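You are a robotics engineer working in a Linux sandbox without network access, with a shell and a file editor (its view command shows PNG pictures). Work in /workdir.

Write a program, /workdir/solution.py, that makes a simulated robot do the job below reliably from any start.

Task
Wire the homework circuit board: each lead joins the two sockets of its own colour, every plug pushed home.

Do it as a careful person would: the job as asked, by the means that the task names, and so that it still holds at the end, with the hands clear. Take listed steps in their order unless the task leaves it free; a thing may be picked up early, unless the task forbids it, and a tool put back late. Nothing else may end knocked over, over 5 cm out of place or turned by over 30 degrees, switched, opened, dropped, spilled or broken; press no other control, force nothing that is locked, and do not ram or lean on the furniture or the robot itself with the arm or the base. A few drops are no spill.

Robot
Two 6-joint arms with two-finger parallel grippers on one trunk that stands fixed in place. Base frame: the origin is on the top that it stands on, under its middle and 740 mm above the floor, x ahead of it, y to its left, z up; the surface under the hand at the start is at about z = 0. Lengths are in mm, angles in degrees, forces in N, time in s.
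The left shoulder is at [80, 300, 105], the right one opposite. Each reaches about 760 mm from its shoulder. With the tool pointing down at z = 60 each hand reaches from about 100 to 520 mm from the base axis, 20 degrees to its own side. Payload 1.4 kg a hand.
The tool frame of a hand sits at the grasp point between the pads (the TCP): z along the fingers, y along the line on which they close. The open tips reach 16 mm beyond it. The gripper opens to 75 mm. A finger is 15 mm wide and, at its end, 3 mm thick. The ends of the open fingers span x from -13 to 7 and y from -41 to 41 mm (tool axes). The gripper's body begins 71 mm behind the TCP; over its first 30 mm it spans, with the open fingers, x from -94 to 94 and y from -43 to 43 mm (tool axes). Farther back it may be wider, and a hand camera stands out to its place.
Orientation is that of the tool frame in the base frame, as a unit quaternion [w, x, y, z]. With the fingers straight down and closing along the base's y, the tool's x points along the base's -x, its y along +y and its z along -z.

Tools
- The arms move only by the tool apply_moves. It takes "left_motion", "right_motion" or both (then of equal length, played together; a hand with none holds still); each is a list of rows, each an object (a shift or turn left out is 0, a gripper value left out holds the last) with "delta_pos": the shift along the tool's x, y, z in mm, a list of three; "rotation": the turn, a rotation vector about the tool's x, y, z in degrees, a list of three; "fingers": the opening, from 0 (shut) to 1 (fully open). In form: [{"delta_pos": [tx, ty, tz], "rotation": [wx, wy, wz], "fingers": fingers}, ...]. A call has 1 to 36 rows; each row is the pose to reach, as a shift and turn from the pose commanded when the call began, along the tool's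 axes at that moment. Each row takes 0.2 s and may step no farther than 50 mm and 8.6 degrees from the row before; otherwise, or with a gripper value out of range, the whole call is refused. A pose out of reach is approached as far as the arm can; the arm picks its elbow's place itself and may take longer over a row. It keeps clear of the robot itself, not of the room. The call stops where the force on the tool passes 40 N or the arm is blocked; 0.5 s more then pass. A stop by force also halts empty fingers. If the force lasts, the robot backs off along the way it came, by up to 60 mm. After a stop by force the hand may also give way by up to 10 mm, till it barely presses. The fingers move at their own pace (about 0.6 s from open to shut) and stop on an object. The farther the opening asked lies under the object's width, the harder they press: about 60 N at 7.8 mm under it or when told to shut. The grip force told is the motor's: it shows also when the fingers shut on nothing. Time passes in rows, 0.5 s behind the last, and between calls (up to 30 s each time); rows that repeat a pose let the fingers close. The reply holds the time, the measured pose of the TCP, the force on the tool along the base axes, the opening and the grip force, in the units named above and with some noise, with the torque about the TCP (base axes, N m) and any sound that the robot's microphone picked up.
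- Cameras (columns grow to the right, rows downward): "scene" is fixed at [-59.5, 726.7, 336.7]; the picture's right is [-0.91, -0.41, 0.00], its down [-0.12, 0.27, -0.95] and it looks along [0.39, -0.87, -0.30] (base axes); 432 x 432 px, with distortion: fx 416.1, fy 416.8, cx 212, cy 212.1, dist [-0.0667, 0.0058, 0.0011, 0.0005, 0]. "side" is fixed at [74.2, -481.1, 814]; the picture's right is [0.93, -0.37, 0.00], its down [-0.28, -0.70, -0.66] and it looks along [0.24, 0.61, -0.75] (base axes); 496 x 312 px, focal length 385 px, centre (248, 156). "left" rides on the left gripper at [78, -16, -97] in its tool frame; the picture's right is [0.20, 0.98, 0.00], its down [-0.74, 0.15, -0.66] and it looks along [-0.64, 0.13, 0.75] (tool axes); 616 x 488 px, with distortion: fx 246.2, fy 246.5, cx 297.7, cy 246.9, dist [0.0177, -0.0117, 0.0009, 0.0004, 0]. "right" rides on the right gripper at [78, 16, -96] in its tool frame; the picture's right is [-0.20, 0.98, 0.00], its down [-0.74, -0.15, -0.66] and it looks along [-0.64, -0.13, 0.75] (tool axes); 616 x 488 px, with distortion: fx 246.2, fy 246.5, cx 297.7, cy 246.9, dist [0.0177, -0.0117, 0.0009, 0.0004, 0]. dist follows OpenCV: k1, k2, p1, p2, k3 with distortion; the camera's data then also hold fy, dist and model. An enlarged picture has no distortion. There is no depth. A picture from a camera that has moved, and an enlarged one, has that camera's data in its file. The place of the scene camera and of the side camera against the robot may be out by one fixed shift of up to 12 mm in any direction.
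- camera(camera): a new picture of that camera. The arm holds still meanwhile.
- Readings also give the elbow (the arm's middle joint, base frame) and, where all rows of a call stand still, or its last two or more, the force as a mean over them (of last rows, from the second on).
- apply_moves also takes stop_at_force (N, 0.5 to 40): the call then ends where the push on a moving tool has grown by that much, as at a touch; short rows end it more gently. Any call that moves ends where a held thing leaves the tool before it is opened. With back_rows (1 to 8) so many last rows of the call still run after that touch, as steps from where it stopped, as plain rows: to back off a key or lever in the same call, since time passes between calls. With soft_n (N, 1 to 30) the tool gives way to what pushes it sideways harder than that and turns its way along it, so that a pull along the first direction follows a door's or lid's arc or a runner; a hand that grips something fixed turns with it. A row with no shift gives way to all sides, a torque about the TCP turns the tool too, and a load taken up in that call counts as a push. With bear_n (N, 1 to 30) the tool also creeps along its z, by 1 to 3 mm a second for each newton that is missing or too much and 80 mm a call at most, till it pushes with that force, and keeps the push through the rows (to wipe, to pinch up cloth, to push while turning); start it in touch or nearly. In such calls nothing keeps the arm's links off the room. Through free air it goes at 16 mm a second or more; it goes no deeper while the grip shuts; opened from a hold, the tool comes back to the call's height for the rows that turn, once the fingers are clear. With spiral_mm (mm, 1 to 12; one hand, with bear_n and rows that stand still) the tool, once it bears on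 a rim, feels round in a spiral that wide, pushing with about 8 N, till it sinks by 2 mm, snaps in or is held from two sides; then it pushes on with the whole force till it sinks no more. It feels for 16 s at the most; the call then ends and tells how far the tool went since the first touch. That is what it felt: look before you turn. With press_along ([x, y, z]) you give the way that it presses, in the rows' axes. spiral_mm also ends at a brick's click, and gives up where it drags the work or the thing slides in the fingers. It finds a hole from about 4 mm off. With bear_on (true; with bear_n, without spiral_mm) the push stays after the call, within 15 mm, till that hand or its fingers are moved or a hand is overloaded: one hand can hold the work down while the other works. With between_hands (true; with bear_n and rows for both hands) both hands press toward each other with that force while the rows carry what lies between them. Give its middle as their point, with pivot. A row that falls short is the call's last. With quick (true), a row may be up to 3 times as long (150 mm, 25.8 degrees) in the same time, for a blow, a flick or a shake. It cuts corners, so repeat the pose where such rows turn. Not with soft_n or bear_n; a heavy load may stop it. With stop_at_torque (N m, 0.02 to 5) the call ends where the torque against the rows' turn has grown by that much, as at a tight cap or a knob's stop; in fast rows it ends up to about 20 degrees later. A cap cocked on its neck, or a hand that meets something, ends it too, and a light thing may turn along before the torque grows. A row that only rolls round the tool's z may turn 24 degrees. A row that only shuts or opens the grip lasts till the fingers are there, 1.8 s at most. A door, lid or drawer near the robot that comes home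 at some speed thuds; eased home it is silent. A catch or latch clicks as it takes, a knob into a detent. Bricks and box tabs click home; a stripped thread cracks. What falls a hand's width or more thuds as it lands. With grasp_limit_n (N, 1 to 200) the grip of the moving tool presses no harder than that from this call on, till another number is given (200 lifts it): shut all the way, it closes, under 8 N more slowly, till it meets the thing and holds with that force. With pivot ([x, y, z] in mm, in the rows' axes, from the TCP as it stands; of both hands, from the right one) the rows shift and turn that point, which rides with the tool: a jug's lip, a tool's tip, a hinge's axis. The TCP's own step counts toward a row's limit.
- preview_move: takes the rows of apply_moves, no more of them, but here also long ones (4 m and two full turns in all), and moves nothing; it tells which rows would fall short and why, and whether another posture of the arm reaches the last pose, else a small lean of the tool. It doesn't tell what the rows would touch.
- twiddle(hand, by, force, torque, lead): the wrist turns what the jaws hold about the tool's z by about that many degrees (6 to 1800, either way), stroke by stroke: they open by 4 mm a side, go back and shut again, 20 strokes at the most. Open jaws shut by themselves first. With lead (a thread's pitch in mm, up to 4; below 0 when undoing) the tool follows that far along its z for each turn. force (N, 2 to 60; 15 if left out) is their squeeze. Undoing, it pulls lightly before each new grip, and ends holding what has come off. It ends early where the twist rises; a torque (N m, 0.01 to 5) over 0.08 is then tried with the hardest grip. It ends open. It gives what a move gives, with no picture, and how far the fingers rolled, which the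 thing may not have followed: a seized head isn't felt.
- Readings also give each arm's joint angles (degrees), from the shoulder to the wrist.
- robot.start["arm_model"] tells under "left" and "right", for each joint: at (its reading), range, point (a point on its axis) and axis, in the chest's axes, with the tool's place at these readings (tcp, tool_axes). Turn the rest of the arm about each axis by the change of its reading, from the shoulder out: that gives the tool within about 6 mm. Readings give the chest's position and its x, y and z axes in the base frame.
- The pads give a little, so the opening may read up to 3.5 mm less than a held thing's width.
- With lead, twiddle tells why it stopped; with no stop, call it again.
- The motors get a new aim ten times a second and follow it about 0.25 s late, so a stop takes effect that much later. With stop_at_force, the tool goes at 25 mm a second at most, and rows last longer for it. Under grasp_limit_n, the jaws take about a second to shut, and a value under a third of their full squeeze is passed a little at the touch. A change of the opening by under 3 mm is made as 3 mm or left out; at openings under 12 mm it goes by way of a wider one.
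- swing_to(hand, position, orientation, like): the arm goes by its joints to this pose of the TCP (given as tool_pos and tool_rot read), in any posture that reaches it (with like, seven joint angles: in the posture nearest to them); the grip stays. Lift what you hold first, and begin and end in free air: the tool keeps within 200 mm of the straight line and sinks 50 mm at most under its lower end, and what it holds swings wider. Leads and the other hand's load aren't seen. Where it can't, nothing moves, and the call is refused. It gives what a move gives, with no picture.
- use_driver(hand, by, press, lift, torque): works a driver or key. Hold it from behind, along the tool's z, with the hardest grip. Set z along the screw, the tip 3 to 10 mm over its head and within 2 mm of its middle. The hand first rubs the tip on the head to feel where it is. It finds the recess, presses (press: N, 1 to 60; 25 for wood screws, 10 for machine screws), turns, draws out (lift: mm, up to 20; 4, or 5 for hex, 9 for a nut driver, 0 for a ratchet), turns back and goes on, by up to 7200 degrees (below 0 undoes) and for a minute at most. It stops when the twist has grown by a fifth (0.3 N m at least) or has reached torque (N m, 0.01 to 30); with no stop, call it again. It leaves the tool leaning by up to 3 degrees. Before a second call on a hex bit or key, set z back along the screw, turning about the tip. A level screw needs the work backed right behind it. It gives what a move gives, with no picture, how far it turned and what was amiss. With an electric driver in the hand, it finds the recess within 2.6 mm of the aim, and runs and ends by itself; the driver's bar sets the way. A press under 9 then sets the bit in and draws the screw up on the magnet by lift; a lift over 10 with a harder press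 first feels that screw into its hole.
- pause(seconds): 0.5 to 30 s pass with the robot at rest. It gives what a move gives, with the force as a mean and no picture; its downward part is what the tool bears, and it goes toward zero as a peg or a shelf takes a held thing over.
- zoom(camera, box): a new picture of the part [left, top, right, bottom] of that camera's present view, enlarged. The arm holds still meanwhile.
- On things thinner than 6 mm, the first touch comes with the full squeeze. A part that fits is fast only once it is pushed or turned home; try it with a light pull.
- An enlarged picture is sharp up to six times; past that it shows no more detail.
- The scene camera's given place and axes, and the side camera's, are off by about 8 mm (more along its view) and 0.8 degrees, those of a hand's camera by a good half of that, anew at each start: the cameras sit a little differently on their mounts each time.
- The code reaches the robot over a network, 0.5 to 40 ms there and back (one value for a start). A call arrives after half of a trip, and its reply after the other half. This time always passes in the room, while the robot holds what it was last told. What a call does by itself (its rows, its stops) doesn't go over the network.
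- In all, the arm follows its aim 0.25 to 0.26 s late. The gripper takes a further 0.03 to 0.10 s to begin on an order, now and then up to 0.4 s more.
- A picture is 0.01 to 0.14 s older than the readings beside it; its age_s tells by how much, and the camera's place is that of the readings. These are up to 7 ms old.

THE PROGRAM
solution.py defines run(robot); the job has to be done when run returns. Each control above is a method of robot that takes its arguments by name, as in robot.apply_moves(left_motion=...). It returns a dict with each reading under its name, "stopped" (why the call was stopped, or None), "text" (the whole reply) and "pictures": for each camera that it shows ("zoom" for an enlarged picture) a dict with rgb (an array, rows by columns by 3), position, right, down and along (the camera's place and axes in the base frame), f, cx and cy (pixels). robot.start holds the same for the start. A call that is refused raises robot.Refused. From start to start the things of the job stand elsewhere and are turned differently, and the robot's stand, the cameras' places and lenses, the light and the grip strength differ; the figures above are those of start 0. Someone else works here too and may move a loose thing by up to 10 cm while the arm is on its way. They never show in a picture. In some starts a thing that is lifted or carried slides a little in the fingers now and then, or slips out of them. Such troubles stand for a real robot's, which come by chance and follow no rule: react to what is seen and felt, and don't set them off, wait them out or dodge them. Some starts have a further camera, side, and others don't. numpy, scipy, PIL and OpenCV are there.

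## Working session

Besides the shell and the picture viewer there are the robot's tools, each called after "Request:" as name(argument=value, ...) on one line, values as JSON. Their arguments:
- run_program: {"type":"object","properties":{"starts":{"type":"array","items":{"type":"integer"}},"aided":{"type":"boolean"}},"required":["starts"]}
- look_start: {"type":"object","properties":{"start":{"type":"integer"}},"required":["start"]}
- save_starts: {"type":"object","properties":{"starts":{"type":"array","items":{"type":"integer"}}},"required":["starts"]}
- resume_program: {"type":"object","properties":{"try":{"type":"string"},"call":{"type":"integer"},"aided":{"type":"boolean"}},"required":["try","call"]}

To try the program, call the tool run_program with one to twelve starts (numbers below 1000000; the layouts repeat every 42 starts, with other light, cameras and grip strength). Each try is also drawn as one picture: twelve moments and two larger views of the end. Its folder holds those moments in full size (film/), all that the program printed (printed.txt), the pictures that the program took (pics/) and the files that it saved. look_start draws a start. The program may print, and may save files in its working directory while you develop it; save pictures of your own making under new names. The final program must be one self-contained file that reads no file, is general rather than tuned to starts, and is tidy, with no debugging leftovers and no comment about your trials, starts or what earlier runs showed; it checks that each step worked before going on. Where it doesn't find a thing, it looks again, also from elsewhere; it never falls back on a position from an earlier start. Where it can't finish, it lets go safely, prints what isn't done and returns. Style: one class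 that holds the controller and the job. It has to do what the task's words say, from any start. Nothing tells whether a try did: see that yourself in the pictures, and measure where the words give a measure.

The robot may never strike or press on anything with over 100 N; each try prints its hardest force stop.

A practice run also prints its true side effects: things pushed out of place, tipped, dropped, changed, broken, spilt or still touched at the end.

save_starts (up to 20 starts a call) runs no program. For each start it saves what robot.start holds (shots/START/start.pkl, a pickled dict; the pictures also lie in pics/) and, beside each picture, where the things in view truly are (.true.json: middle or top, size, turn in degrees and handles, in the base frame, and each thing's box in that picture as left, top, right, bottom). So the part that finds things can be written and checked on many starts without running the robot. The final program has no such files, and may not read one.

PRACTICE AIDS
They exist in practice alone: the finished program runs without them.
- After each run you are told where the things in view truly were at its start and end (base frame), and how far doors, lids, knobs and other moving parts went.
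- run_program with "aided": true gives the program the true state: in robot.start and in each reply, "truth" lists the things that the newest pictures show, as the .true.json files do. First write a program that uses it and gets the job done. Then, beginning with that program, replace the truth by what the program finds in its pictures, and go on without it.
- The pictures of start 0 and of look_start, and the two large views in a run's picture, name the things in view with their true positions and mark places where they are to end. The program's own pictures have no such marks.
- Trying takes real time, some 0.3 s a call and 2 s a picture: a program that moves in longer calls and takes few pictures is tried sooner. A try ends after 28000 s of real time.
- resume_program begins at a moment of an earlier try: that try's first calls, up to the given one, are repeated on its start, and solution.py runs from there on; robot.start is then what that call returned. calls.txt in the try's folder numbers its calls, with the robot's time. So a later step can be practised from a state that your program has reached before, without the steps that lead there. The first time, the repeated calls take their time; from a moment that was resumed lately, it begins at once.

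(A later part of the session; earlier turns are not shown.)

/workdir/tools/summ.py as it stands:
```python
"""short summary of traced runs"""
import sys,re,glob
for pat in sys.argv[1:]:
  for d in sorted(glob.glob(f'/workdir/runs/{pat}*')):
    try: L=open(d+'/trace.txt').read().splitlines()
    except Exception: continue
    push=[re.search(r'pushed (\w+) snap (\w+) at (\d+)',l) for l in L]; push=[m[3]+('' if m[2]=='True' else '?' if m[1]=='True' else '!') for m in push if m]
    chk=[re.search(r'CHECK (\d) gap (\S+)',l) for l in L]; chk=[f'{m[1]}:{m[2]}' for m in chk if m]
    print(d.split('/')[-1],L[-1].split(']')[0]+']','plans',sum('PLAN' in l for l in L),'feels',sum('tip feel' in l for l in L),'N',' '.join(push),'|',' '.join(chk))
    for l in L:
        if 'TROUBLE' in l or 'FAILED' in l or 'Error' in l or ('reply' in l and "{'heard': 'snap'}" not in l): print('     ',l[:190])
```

Request:
run_program(starts=[2,4,6,7,8,9,10,11], aided=true)

```text
start 2: the program ran to its end; ended at 907 s after 584 calls; force stops 0; side effects: none; picture: runs/023_start2/film.png
truly, at the start (base frame, mm): yellow test lead middle [167.0, 85.0, 6.0]; yellow banana plug middle [153.0, 212.0, 6.0], turned 0.0 degrees; yellow banana plug middle [193.0, 212.0, 6.0], turned 0.0 degrees; blue test lead middle [237.0, 86.0, 4.0]; blue banana plug middle [221.0, 212.0, 6.0], turned 0.0 degrees; blue banana plug middle [263.0, 212.0, 6.0], turned 0.0 degrees; red test lead middle [252.0, -237.0, 5.0]; red banana plug middle [139.0, -207.0, 6.0], turned 66.0 degrees; red banana plug middle [155.0, -170.0, 6.0], turned 66.0 degrees; black test lead middle [286.0, 155.0, 7.0]; black banana plug middle [303.0, 273.0, 6.0], turned -15.0 degrees; black banana plug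 middle [342.0, 262.0, 6.0], turned -15.0 degrees; homework circuit board middle [448.0, 159.0, 62.0], turned -84.0 degrees; yellow fish t-shirt middle [426.0, 628.0, 32.0], its own corners (two of the hem, then the upper outer ends) [[408.0, 619.0, 21.0], [429.0, 613.0, 1.0], [445.0, 688.0, 1.0], [450.0, 523.0, 8.0]], the middle of its top edge [488.0, 624.0, 1.0], 19% lying open; notions tray middle [200.0, -190.0, -200.0], turned 0.0 degrees
truly, at the end (base frame, mm): yellow test lead middle [269.0, 178.0, 31.0]; yellow banana plug middle [375.0, 296.0, 45.0], turned -84.0 degrees; yellow banana plug middle [394.0, 92.0, 45.0], turned -85.0 degrees; blue test lead middle [275.0, 141.0, 26.0]; blue banana plug middle [379.0, 256.0, 45.0], turned -83.0 degrees; blue banana plug middle [398.0, 52.0, 45.0], turned 79.0 degrees; red test lead middle [281.0, 154.0, 21.0]; red banana plug middle [391.0, 133.0, 45.0], turned 96.0 degrees; red banana plug middle [383.0, 215.0, 45.0], turned -85.0 degrees; black test lead middle [310.0, 74.0, 28.0]; black banana plug middle [387.0, 174.0, 45.0], turned -84.0 degrees; black banana plug middle [402.0, 11.0, 45.0], turned -84.0 degrees; yellow fish t-shirt middle [426.0, 628.0, 32.0], its own corners (two of the hem, then the upper outer ends) [[408.0, 619.0, 21.0], [429.0, 613.0, 1.0], [445.0, 688.0, 1.0], [450.0, 523.0, 8.0]], the middle of its top edge [488.0, 624.0, 1.0], 19% lying open; homework circuit board middle [448.0, 159.0, 62.0], turned -85.0 degrees; notions tray middle [200.0, -190.0, -200.0], turned 0.0 degrees
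the red plug cannot be pushed in as it is held
seated [0, 1, 2, 3, 4, 5, 6, 7] calls 584 real 1388 s

start 4: the program ran to its end; ended at 1025 s after 703 calls; force stops 0; side effects: none; picture: runs/023_start4/film.png
truly, at the start (base frame, mm): yellow test lead middle [217.0, 159.0, 7.0]; yellow banana plug middle [159.0, 274.0, 6.0], turned 18.0 degrees; yellow banana plug middle [198.0, 286.0, 6.0], turned 18.0 degrees; blue test lead middle [247.0, 80.0, 6.0]; blue banana plug middle [214.0, 204.0, 6.0], turned 4.0 degrees; blue banana plug middle [255.0, 207.0, 6.0], turned 4.0 degrees; red test lead middle [290.0, -210.0, 5.0]; red banana plug middle [174.0, -197.0, 6.0], turned 74.0 degrees; red banana plug middle [185.0, -158.0, 6.0], turned 74.0 degrees; black test lead middle [285.0, 81.0, 3.0]; black banana plug middle [295.0, 201.0, 6.0], turned -13.0 degrees; black banana plug middle [334.0, 191.0, 6.0], turned -13.0 degrees; homework circuit board middle [446.0, 170.0, 62.0], turned -79.0 degrees; yellow fish t-shirt middle [426.0, 628.0, 32.0], its own corners (two of the hem, then the upper outer ends) [[408.0, 619.0, 21.0], [429.0, 613.0, 1.0], [445.0, 688.0, 1.0], [450.0, 523.0, 8.0]], the middle of its top edge [488.0, 624.0, 1.0], 19% lying open
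truly, at the end (base frame, mm): yellow test lead middle [291.0, 165.0, 32.0]; yellow banana plug middle [360.0, 299.0, 45.0], turned -78.0 degrees; yellow banana plug middle [399.0, 98.0, 45.0], turned -79.0 degrees; blue test lead middle [300.0, 140.0, 22.0]; blue banana plug middle [406.0, 58.0, 45.0], turned -79.0 degrees; blue banana plug middle [368.0, 259.0, 45.0], turned 100.0 degrees; red test lead middle [285.0, 160.0, 24.0]; red banana plug middle [391.0, 138.0, 45.0], turned -79.0 degrees; red banana plug middle [376.0, 219.0, 45.0], turned 101.0 degrees; black test lead middle [305.0, 80.0, 28.0]; black banana plug middle [414.0, 18.0, 45.0], turned 99.0 degrees; black banana plug middle [383.0, 178.0, 45.0], turned 100.0 degrees; yellow fish t-shirt middle [426.0, 628.0, 32.0], its own corners (two of the hem, then the upper outer ends) [[408.0, 619.0, 21.0], [429.0, 613.0, 1.0], [445.0, 688.0, 1.0], [450.0, 523.0, 8.0]], the middle of its top edge [488.0, 624.0, 1.0], 19% lying open; homework circuit board middle [446.0, 170.0, 62.0], turned -79.0 degrees
the red plug is not where it was seen
the yellow plug is not where it was seen
the yellow plug is not where it was seen
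seated [0, 1, 2, 3, 4, 5, 6, 7] calls 703 real 1619 s

start 6: the program ran to its end; ended at 949 s after 624 calls; force stops 0; side effects: none; picture: runs/023_start6/film.png
truly, at the start (base frame, mm): yellow test lead middle [170.0, 65.0, 6.0]; yellow banana plug middle [147.0, 191.0, 6.0], turned 4.0 degrees; yellow banana plug middle [187.0, 193.0, 6.0], turned 3.0 degrees; blue test lead middle [237.0, 36.0, 5.0]; blue banana plug middle [221.0, 162.0, 6.0], turned 0.0 degrees; blue banana plug middle [261.0, 162.0, 6.0], turned 0.0 degrees; red test lead middle [320.0, -223.0, 5.0]; red banana plug middle [209.0, -263.0, 6.0], turned 101.0 degrees; red banana plug middle [202.0, -223.0, 6.0], turned 100.0 degrees; black test lead middle [318.0, 58.0, 3.0]; black banana plug middle [295.0, 175.0, 6.0], turned 4.0 degrees; black banana plug middle [336.0, 178.0, 6.0], turned 4.0 degrees; homework circuit board middle [438.0, 116.0, 62.0], turned -98.0 degrees; yellow fish t-shirt middle [426.0, 578.0, 32.0], its own corners (two of the hem, then the upper outer ends) [[408.0, 569.0, 21.0], [429.0, 563.0, 1.0], [445.0, 638.0, 1.0], [450.0, 473.0, 8.0]], the middle of its top edge [488.0, 574.0, 1.0], 19% lying open
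truly, at the end (base frame, mm): yellow test lead middle [268.0, 172.0, 29.0]; yellow banana plug middle [399.0, 266.0, 45.0], turned -97.0 degrees; yellow banana plug middle [371.0, 63.0, 45.0], turned -98.0 degrees; blue test lead middle [280.0, 135.0, 30.0]; blue banana plug middle [365.0, 23.0, 45.0], turned -98.0 degrees; blue banana plug middle [393.0, 225.0, 45.0], turned 82.0 degrees; red test lead middle [355.0, 131.0, 48.0]; red banana plug middle [376.0, 104.0, 45.0], turned -98.0 degrees; red banana plug middle [388.0, 185.0, 45.0], turned -98.0 degrees; black test lead middle [334.0, 40.0, 23.0]; black banana plug middle [382.0, 144.0, 45.0], turned -96.0 degrees; black banana plug middle [359.0, -18.0, 45.0], turned -98.0 degrees; yellow fish t-shirt middle [426.0, 578.0, 32.0], its own corners (two of the hem, then the upper outer ends) [[408.0, 569.0, 21.0], [429.0, 563.0, 1.0], [445.0, 638.0, 1.0], [450.0, 473.0, 8.0]], the middle of its top edge [488.0, 574.0, 1.0], 19% lying open; homework circuit board middle [439.0, 116.0, 62.0], turned -98.0 degrees
the fingers did not close on the black plug alone
no loose black plug is to be seen
the red plug cannot be pushed in as it is held
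seated [0, 1, 2, 3, 4, 5, 6, 7] calls 624 real 1506 s

start 7: the program ran to its end; ended at 824 s after 543 calls; force stops 0; side effects: none; picture: runs/023_start7/film.png
truly, at the start (base frame, mm): yellow test lead middle [175.0, 85.0, 5.0]; yellow banana plug middle [153.0, 212.0, 6.0], turned 0.0 degrees; yellow banana plug middle [195.0, 212.0, 6.0], turned 0.0 degrees; blue test lead middle [250.0, 86.0, 4.0]; blue banana plug middle [223.0, 212.0, 6.0], turned 0.0 degrees; blue banana plug middle [264.0, 212.0, 6.0], turned 2.0 degrees; red test lead middle [254.0, -242.0, 5.0]; black test lead middle [293.0, 116.0, 4.0]; black banana plug middle [303.0, 236.0, 6.0], turned -14.0 degrees; black banana plug middle [342.0, 226.0, 6.0], turned -13.0 degrees; homework circuit board middle [458.0, 98.0, 62.0], turned -97.0 degrees; yellow fish t-shirt middle [426.0, 628.0, 32.0], its own corners (two of the hem, then the upper outer ends) [[408.0, 619.0, 21.0], [429.0, 613.0, 1.0], [445.0, 688.0, 1.0], [450.0, 523.0, 8.0]], the middle of its top edge [488.0, 624.0, 1.0], 19% lying open
truly, at the end (base frame, mm): yellow test lead middle [287.0, 142.0, 28.0]; yellow banana plug middle [415.0, 247.0, 45.0], turned -96.0 degrees; yellow banana plug middle [392.0, 43.0, 45.0], turned -96.0 degrees; blue test lead middle [305.0, 106.0, 29.0]; blue banana plug middle [385.0, 3.0, 45.0], turned 74.0 degrees; blue banana plug middle [410.0, 206.0, 45.0], turned 83.0 degrees; red test lead middle [293.0, 133.0, 20.0]; red banana plug middle [396.0, 84.0, 45.0], turned 83.0 degrees; red banana plug middle [404.0, 166.0, 45.0], turned -97.0 degrees; black test lead middle [300.0, 60.0, 26.0]; black banana plug middle [382.0, -38.0, 45.0], turned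 -96.0 degrees; black banana plug middle [401.0, 125.0, 45.0], turned -96.0 degrees; yellow fish t-shirt middle [426.0, 628.0, 32.0], its own corners (two of the hem, then the upper outer ends) [[408.0, 619.0, 21.0], [429.0, 613.0, 1.0], [445.0, 688.0, 1.0], [450.0, 523.0, 8.0]], the middle of its top edge [488.0, 624.0, 1.0], 19% lying open; homework circuit board middle [458.0, 98.0, 62.0], turned -97.0 degrees
seated [0, 1, 2, 3, 4, 5, 6, 7] calls 543 real 1296 s

start 8: the program ran to its end; ended at 819 s after 542 calls; force stops 0; side effects: none; picture: runs/023_start8/film.png
truly, at the start (base frame, mm): yellow test lead middle [159.0, 102.0, 6.0]; yellow banana plug middle [152.0, 230.0, 6.0], turned -3.0 degrees; yellow banana plug middle [192.0, 227.0, 6.0], turned -3.0 degrees; blue test lead middle [299.0, 167.0, 3.0]; blue banana plug middle [253.0, 286.0, 6.0], turned 12.0 degrees; blue banana plug middle [292.0, 294.0, 6.0], turned 12.0 degrees; red test lead middle [314.0, -188.0, 5.0]; red banana plug middle [205.0, -142.0, 6.0], turned 78.0 degrees; black test lead middle [305.0, 63.0, 4.0]; black banana plug middle [302.0, 181.0, 6.0], turned -2.0 degrees; black banana plug middle [343.0, 179.0, 6.0], turned -1.0 degrees; homework circuit board middle [438.0, 159.0, 62.0], turned -86.0 degrees; yellow fish t-shirt middle [426.0, 628.0, 32.0], its own corners (two of the hem, then the upper outer ends) [[408.0, 619.0, 21.0], [429.0, 613.0, 1.0], [445.0, 688.0, 1.0], [450.0, 523.0, 8.0]], the middle of its top edge [488.0, 624.0, 1.0], 19% lying open
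truly, at the end (base frame, mm): yellow test lead middle [259.0, 185.0, 28.0]; yellow banana plug middle [369.0, 299.0, 45.0], turned -86.0 degrees; yellow banana plug middle [382.0, 94.0, 45.0], turned -86.0 degrees; blue test lead middle [327.0, 134.0, 26.0]; blue banana plug middle [371.0, 258.0, 45.0], turned -86.0 degrees; blue banana plug middle [384.0, 53.0, 45.0], turned -86.0 degrees; red test lead middle [318.0, 157.0, 33.0]; red banana plug middle [374.0, 217.0, 45.0], turned -86.0 degrees; red banana plug middle [379.0, 135.0, 45.0], turned -86.0 degrees; black test lead middle [313.0, 90.0, 19.0]; black banana plug middle [387.0, 12.0, 45.0], turned -87.0 degrees; black banana plug middle [376.0, 176.0, 45.0], turned -86.0 degrees; yellow fish t-shirt middle [426.0, 628.0, 32.0], its own corners (two of the hem, then the upper outer ends) [[408.0, 619.0, 21.0], [429.0, 613.0, 1.0], [445.0, 688.0, 1.0], [450.0, 523.0, 8.0]], the middle of its top edge [488.0, 624.0, 1.0], 19% lying open; homework circuit board middle [438.0, 159.0, 62.0], turned -86.0 degrees
the right hand was stopped in row 4 (right hand): the held thing left the tool; the commanded pose is now the measured one
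the black plug slipped out of the fingers
seated [0, 1, 2, 3, 4, 5, 6, 7] calls 542 real 1381 s

start 9: the program ran to its end; ended at 791 s after 520 calls; force stops 0; side effects: none; picture: runs/023_start9/film.png
truly, at the start (base frame, mm): yellow test lead middle [199.0, 162.0, 6.0]; yellow banana plug middle [203.0, 291.0, 6.0], turned -10.0 degrees; yellow banana plug middle [244.0, 283.0, 6.0], turned -11.0 degrees; blue test lead middle [297.0, 74.0, 5.0]; blue banana plug middle [270.0, 193.0, 6.0], turned 4.0 degrees; blue banana plug middle [301.0, 206.0, 6.0], turned 3.0 degrees; red test lead middle [355.0, -208.0, 5.0]; black test lead middle [322.0, 148.0, 3.0]; black banana plug middle [336.0, 267.0, 6.0], turned -16.0 degrees; black banana plug middle [375.0, 256.0, 6.0], turned -16.0 degrees; homework circuit board middle [461.0, 110.0, 62.0], turned -90.0 degrees; yellow fish t-shirt middle [476.0, 628.0, 32.0], its own corners (two of the hem, then the upper outer ends) [[458.0, 619.0, 21.0], [479.0, 613.0, 1.0], [495.0, 688.0, 1.0], [500.0, 523.0, 8.0]], the middle of its top edge [538.0, 624.0, 1.0], 19% lying open
truly, at the end (base frame, mm): yellow test lead middle [284.0, 141.0, 29.0]; yellow banana plug middle [400.0, 253.0, 45.0], turned -90.0 degrees; yellow banana plug middle [401.0, 48.0, 45.0], turned -90.0 degrees; blue test lead middle [302.0, 106.0, 31.0]; blue banana plug middle [401.0, 7.0, 45.0], turned -89.0 degrees; blue banana plug middle [400.0, 212.0, 45.0], turned 90.0 degrees; red test lead middle [373.0, 129.0, 31.0]; red banana plug middle [401.0, 89.0, 45.0], turned -89.0 degrees; red banana plug middle [400.0, 171.0, 45.0], turned -89.0 degrees; black test lead middle [338.0, 29.0, 20.0];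 black banana plug middle [401.0, 130.0, 45.0], turned -89.0 degrees; black banana plug middle [402.0, -34.0, 45.0], turned -91.0 degrees; yellow fish t-shirt middle [476.0, 628.0, 32.0], its own corners (two of the hem, then the upper outer ends) [[458.0, 619.0, 21.0], [479.0, 613.0, 1.0], [495.0, 688.0, 1.0], [500.0, 523.0, 8.0]], the middle of its top edge [538.0, 624.0, 1.0], 19% lying open; homework circuit board middle [461.0, 110.0, 62.0], turned -90.0 degrees
seated [0, 1, 2, 3, 4, 5, 6, 7] calls 520 real 1227 s

start 10: the program ran to its end; ended at 937 s after 597 calls; force stops 0; side effects: none; picture: runs/023_start10/film.png
truly, at the start (base frame, mm): yellow test lead middle [129.0, 57.0, 6.0]; yellow banana plug middle [100.0, 181.0, 6.0], turned 6.0 degrees; yellow banana plug middle [140.0, 186.0, 6.0], turned 6.0 degrees; blue test lead middle [187.0, 36.0, 5.0]; blue banana plug middle [171.0, 162.0, 6.0], turned 0.0 degrees; blue banana plug middle [213.0, 162.0, 6.0], turned 0.0 degrees; red test lead middle [290.0, -165.0, 4.0]; red banana plug middle [176.0, -189.0, 6.0], turned 94.0 degrees; red banana plug middle [174.0, -148.0, 6.0], turned 94.0 degrees; black test lead middle [252.0, 48.0, 4.0]; black banana plug middle [240.0, 167.0, 6.0], turned 0.0 degrees; black banana plug middle [281.0, 166.0, 6.0], turned 0.0 degrees; homework circuit board middle [383.0, 44.0, 62.0], turned -82.0 degrees; yellow fish t-shirt middle [376.0, 578.0, 32.0], its own corners (two of the hem, then the upper outer ends) [[358.0, 569.0, 21.0], [379.0, 563.0, 1.0], [395.0, 638.0, 1.0], [400.0, 473.0, 8.0]], the middle of its top edge [438.0, 574.0, 1.0], 19% lying open
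truly, at the end (base frame, mm): yellow test lead middle [204.0, 54.0, 27.0]; yellow banana plug middle [304.0, 177.0, 45.0], turned -82.0 degrees; yellow banana plug middle [333.0, -26.0, 45.0], turned -82.0 degrees; blue test lead middle [249.0, 7.0, 30.0]; blue banana plug middle [310.0, 137.0, 45.0], turned -81.0 degrees; blue banana plug middle [338.0, -66.0, 45.0], turned -82.0 degrees; red test lead middle [249.0, 6.0, 30.0]; red banana plug middle [327.0, 15.0, 45.0], turned 98.0 degrees; red banana plug middle [315.0, 96.0, 45.0], turned -82.0 degrees; black test lead middle [251.0, -37.0, 20.0]; black banana plug middle [344.0, -107.0, 45.0], turned -82.0 degrees; black banana plug middle [321.0, 55.0, 45.0], turned 96.0 degrees; yellow fish t-shirt middle [376.0, 578.0, 32.0], its own corners (two of the hem, then the upper outer ends) [[358.0, 569.0, 21.0], [379.0, 563.0, 1.0], [395.0, 638.0, 1.0], [400.0, 473.0, 8.0]], the middle of its top edge [438.0, 574.0, 1.0], 19% lying open; homework circuit board middle [383.0, 44.0, 62.0], turned -82.0 degrees
no free way for the right hand to [209.  84.  52.]
no free way for the right hand to [209.  84.  52.]
no free way for the right hand to [209.  84.  52.]
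no free way for the right hand to [209.  84.  52.]
no free way for the right hand to [209.  84.  51.]
no free way for the right hand to [209.  84.  51.]
seated [0, 1, 2, 3, 4, 5, 6, 7] calls 597 real 1414 s

start 11: the program ran to its end; ended at 1056 s after 686 calls; force stops 0; side effects: none; picture: runs/023_start11/film.png
truly, at the start (base frame, mm): yellow test lead middle [234.0, 111.0, 5.0]; yellow banana plug middle [214.0, 238.0, 6.0], turned 2.0 degrees; yellow banana plug middle [255.0, 239.0, 6.0], turned 1.0 degrees; blue test lead middle [286.0, 29.0, 5.0]; blue banana plug middle [269.0, 156.0, 6.0], turned -1.0 degrees; blue banana plug middle [309.0, 155.0, 6.0], turned -1.0 degrees; red test lead middle [308.0, -183.0, 5.0]; red banana plug middle [210.0, -247.0, 6.0], turned 114.0 degrees; red banana plug middle [194.0, -210.0, 6.0], turned 114.0 degrees; black test lead middle [369.0, 36.0, 3.0]; black banana plug middle [346.0, 153.0, 6.0], turned 4.0 degrees; black banana plug middle [387.0, 156.0, 6.0], turned 4.0 degrees; homework circuit board middle [517.0, 69.0, 62.0], turned -90.0 degrees; yellow fish t-shirt middle [476.0, 578.0, 32.0], its own corners (two of the hem, then the upper outer ends) [[458.0, 569.0, 21.0], [479.0, 563.0, 1.0], [495.0, 638.0, 1.0], [500.0, 473.0, 8.0]], the middle of its top edge [538.0, 574.0, 1.0], 19% lying open
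truly, at the end (base frame, mm): yellow test lead middle [417.0, 135.0, 31.0]; yellow banana plug middle [458.0, 7.0, 45.0], turned -90.0 degrees; yellow banana plug middle [457.0, 212.0, 45.0], turned 87.0 degrees; blue test lead middle [358.0, 45.0, 27.0]; blue banana plug middle [458.0, 171.0, 45.0], turned -87.0 degrees; blue banana plug middle [458.0, -34.0, 45.0], turned -79.0 degrees; red test lead middle [385.0, 56.0, 30.0]; red banana plug middle [458.0, 48.0, 45.0], turned -90.0 degrees; red banana plug middle [458.0, 130.0, 45.0], turned -90.0 degrees; black test lead middle [376.0, -2.0, 20.0]; black banana plug middle [457.0, -75.0, 45.0], turned -90.0 degrees; black banana plug middle [458.0, 89.0, 45.0], turned -89.0 degrees; yellow fish t-shirt middle [476.0, 578.0, 32.0], its own corners (two of the hem, then the upper outer ends) [[458.0, 569.0, 21.0], [479.0, 563.0, 1.0], [495.0, 638.0, 1.0], [500.0, 473.0, 8.0]], the middle of its top edge [538.0, 574.0, 1.0], 19% lying open; homework circuit board middle [518.0, 68.0, 62.0], turned -90.0 degrees
seated [0, 1, 2, 3, 4, 5, 6, 7] calls 686 real 1694 s
```

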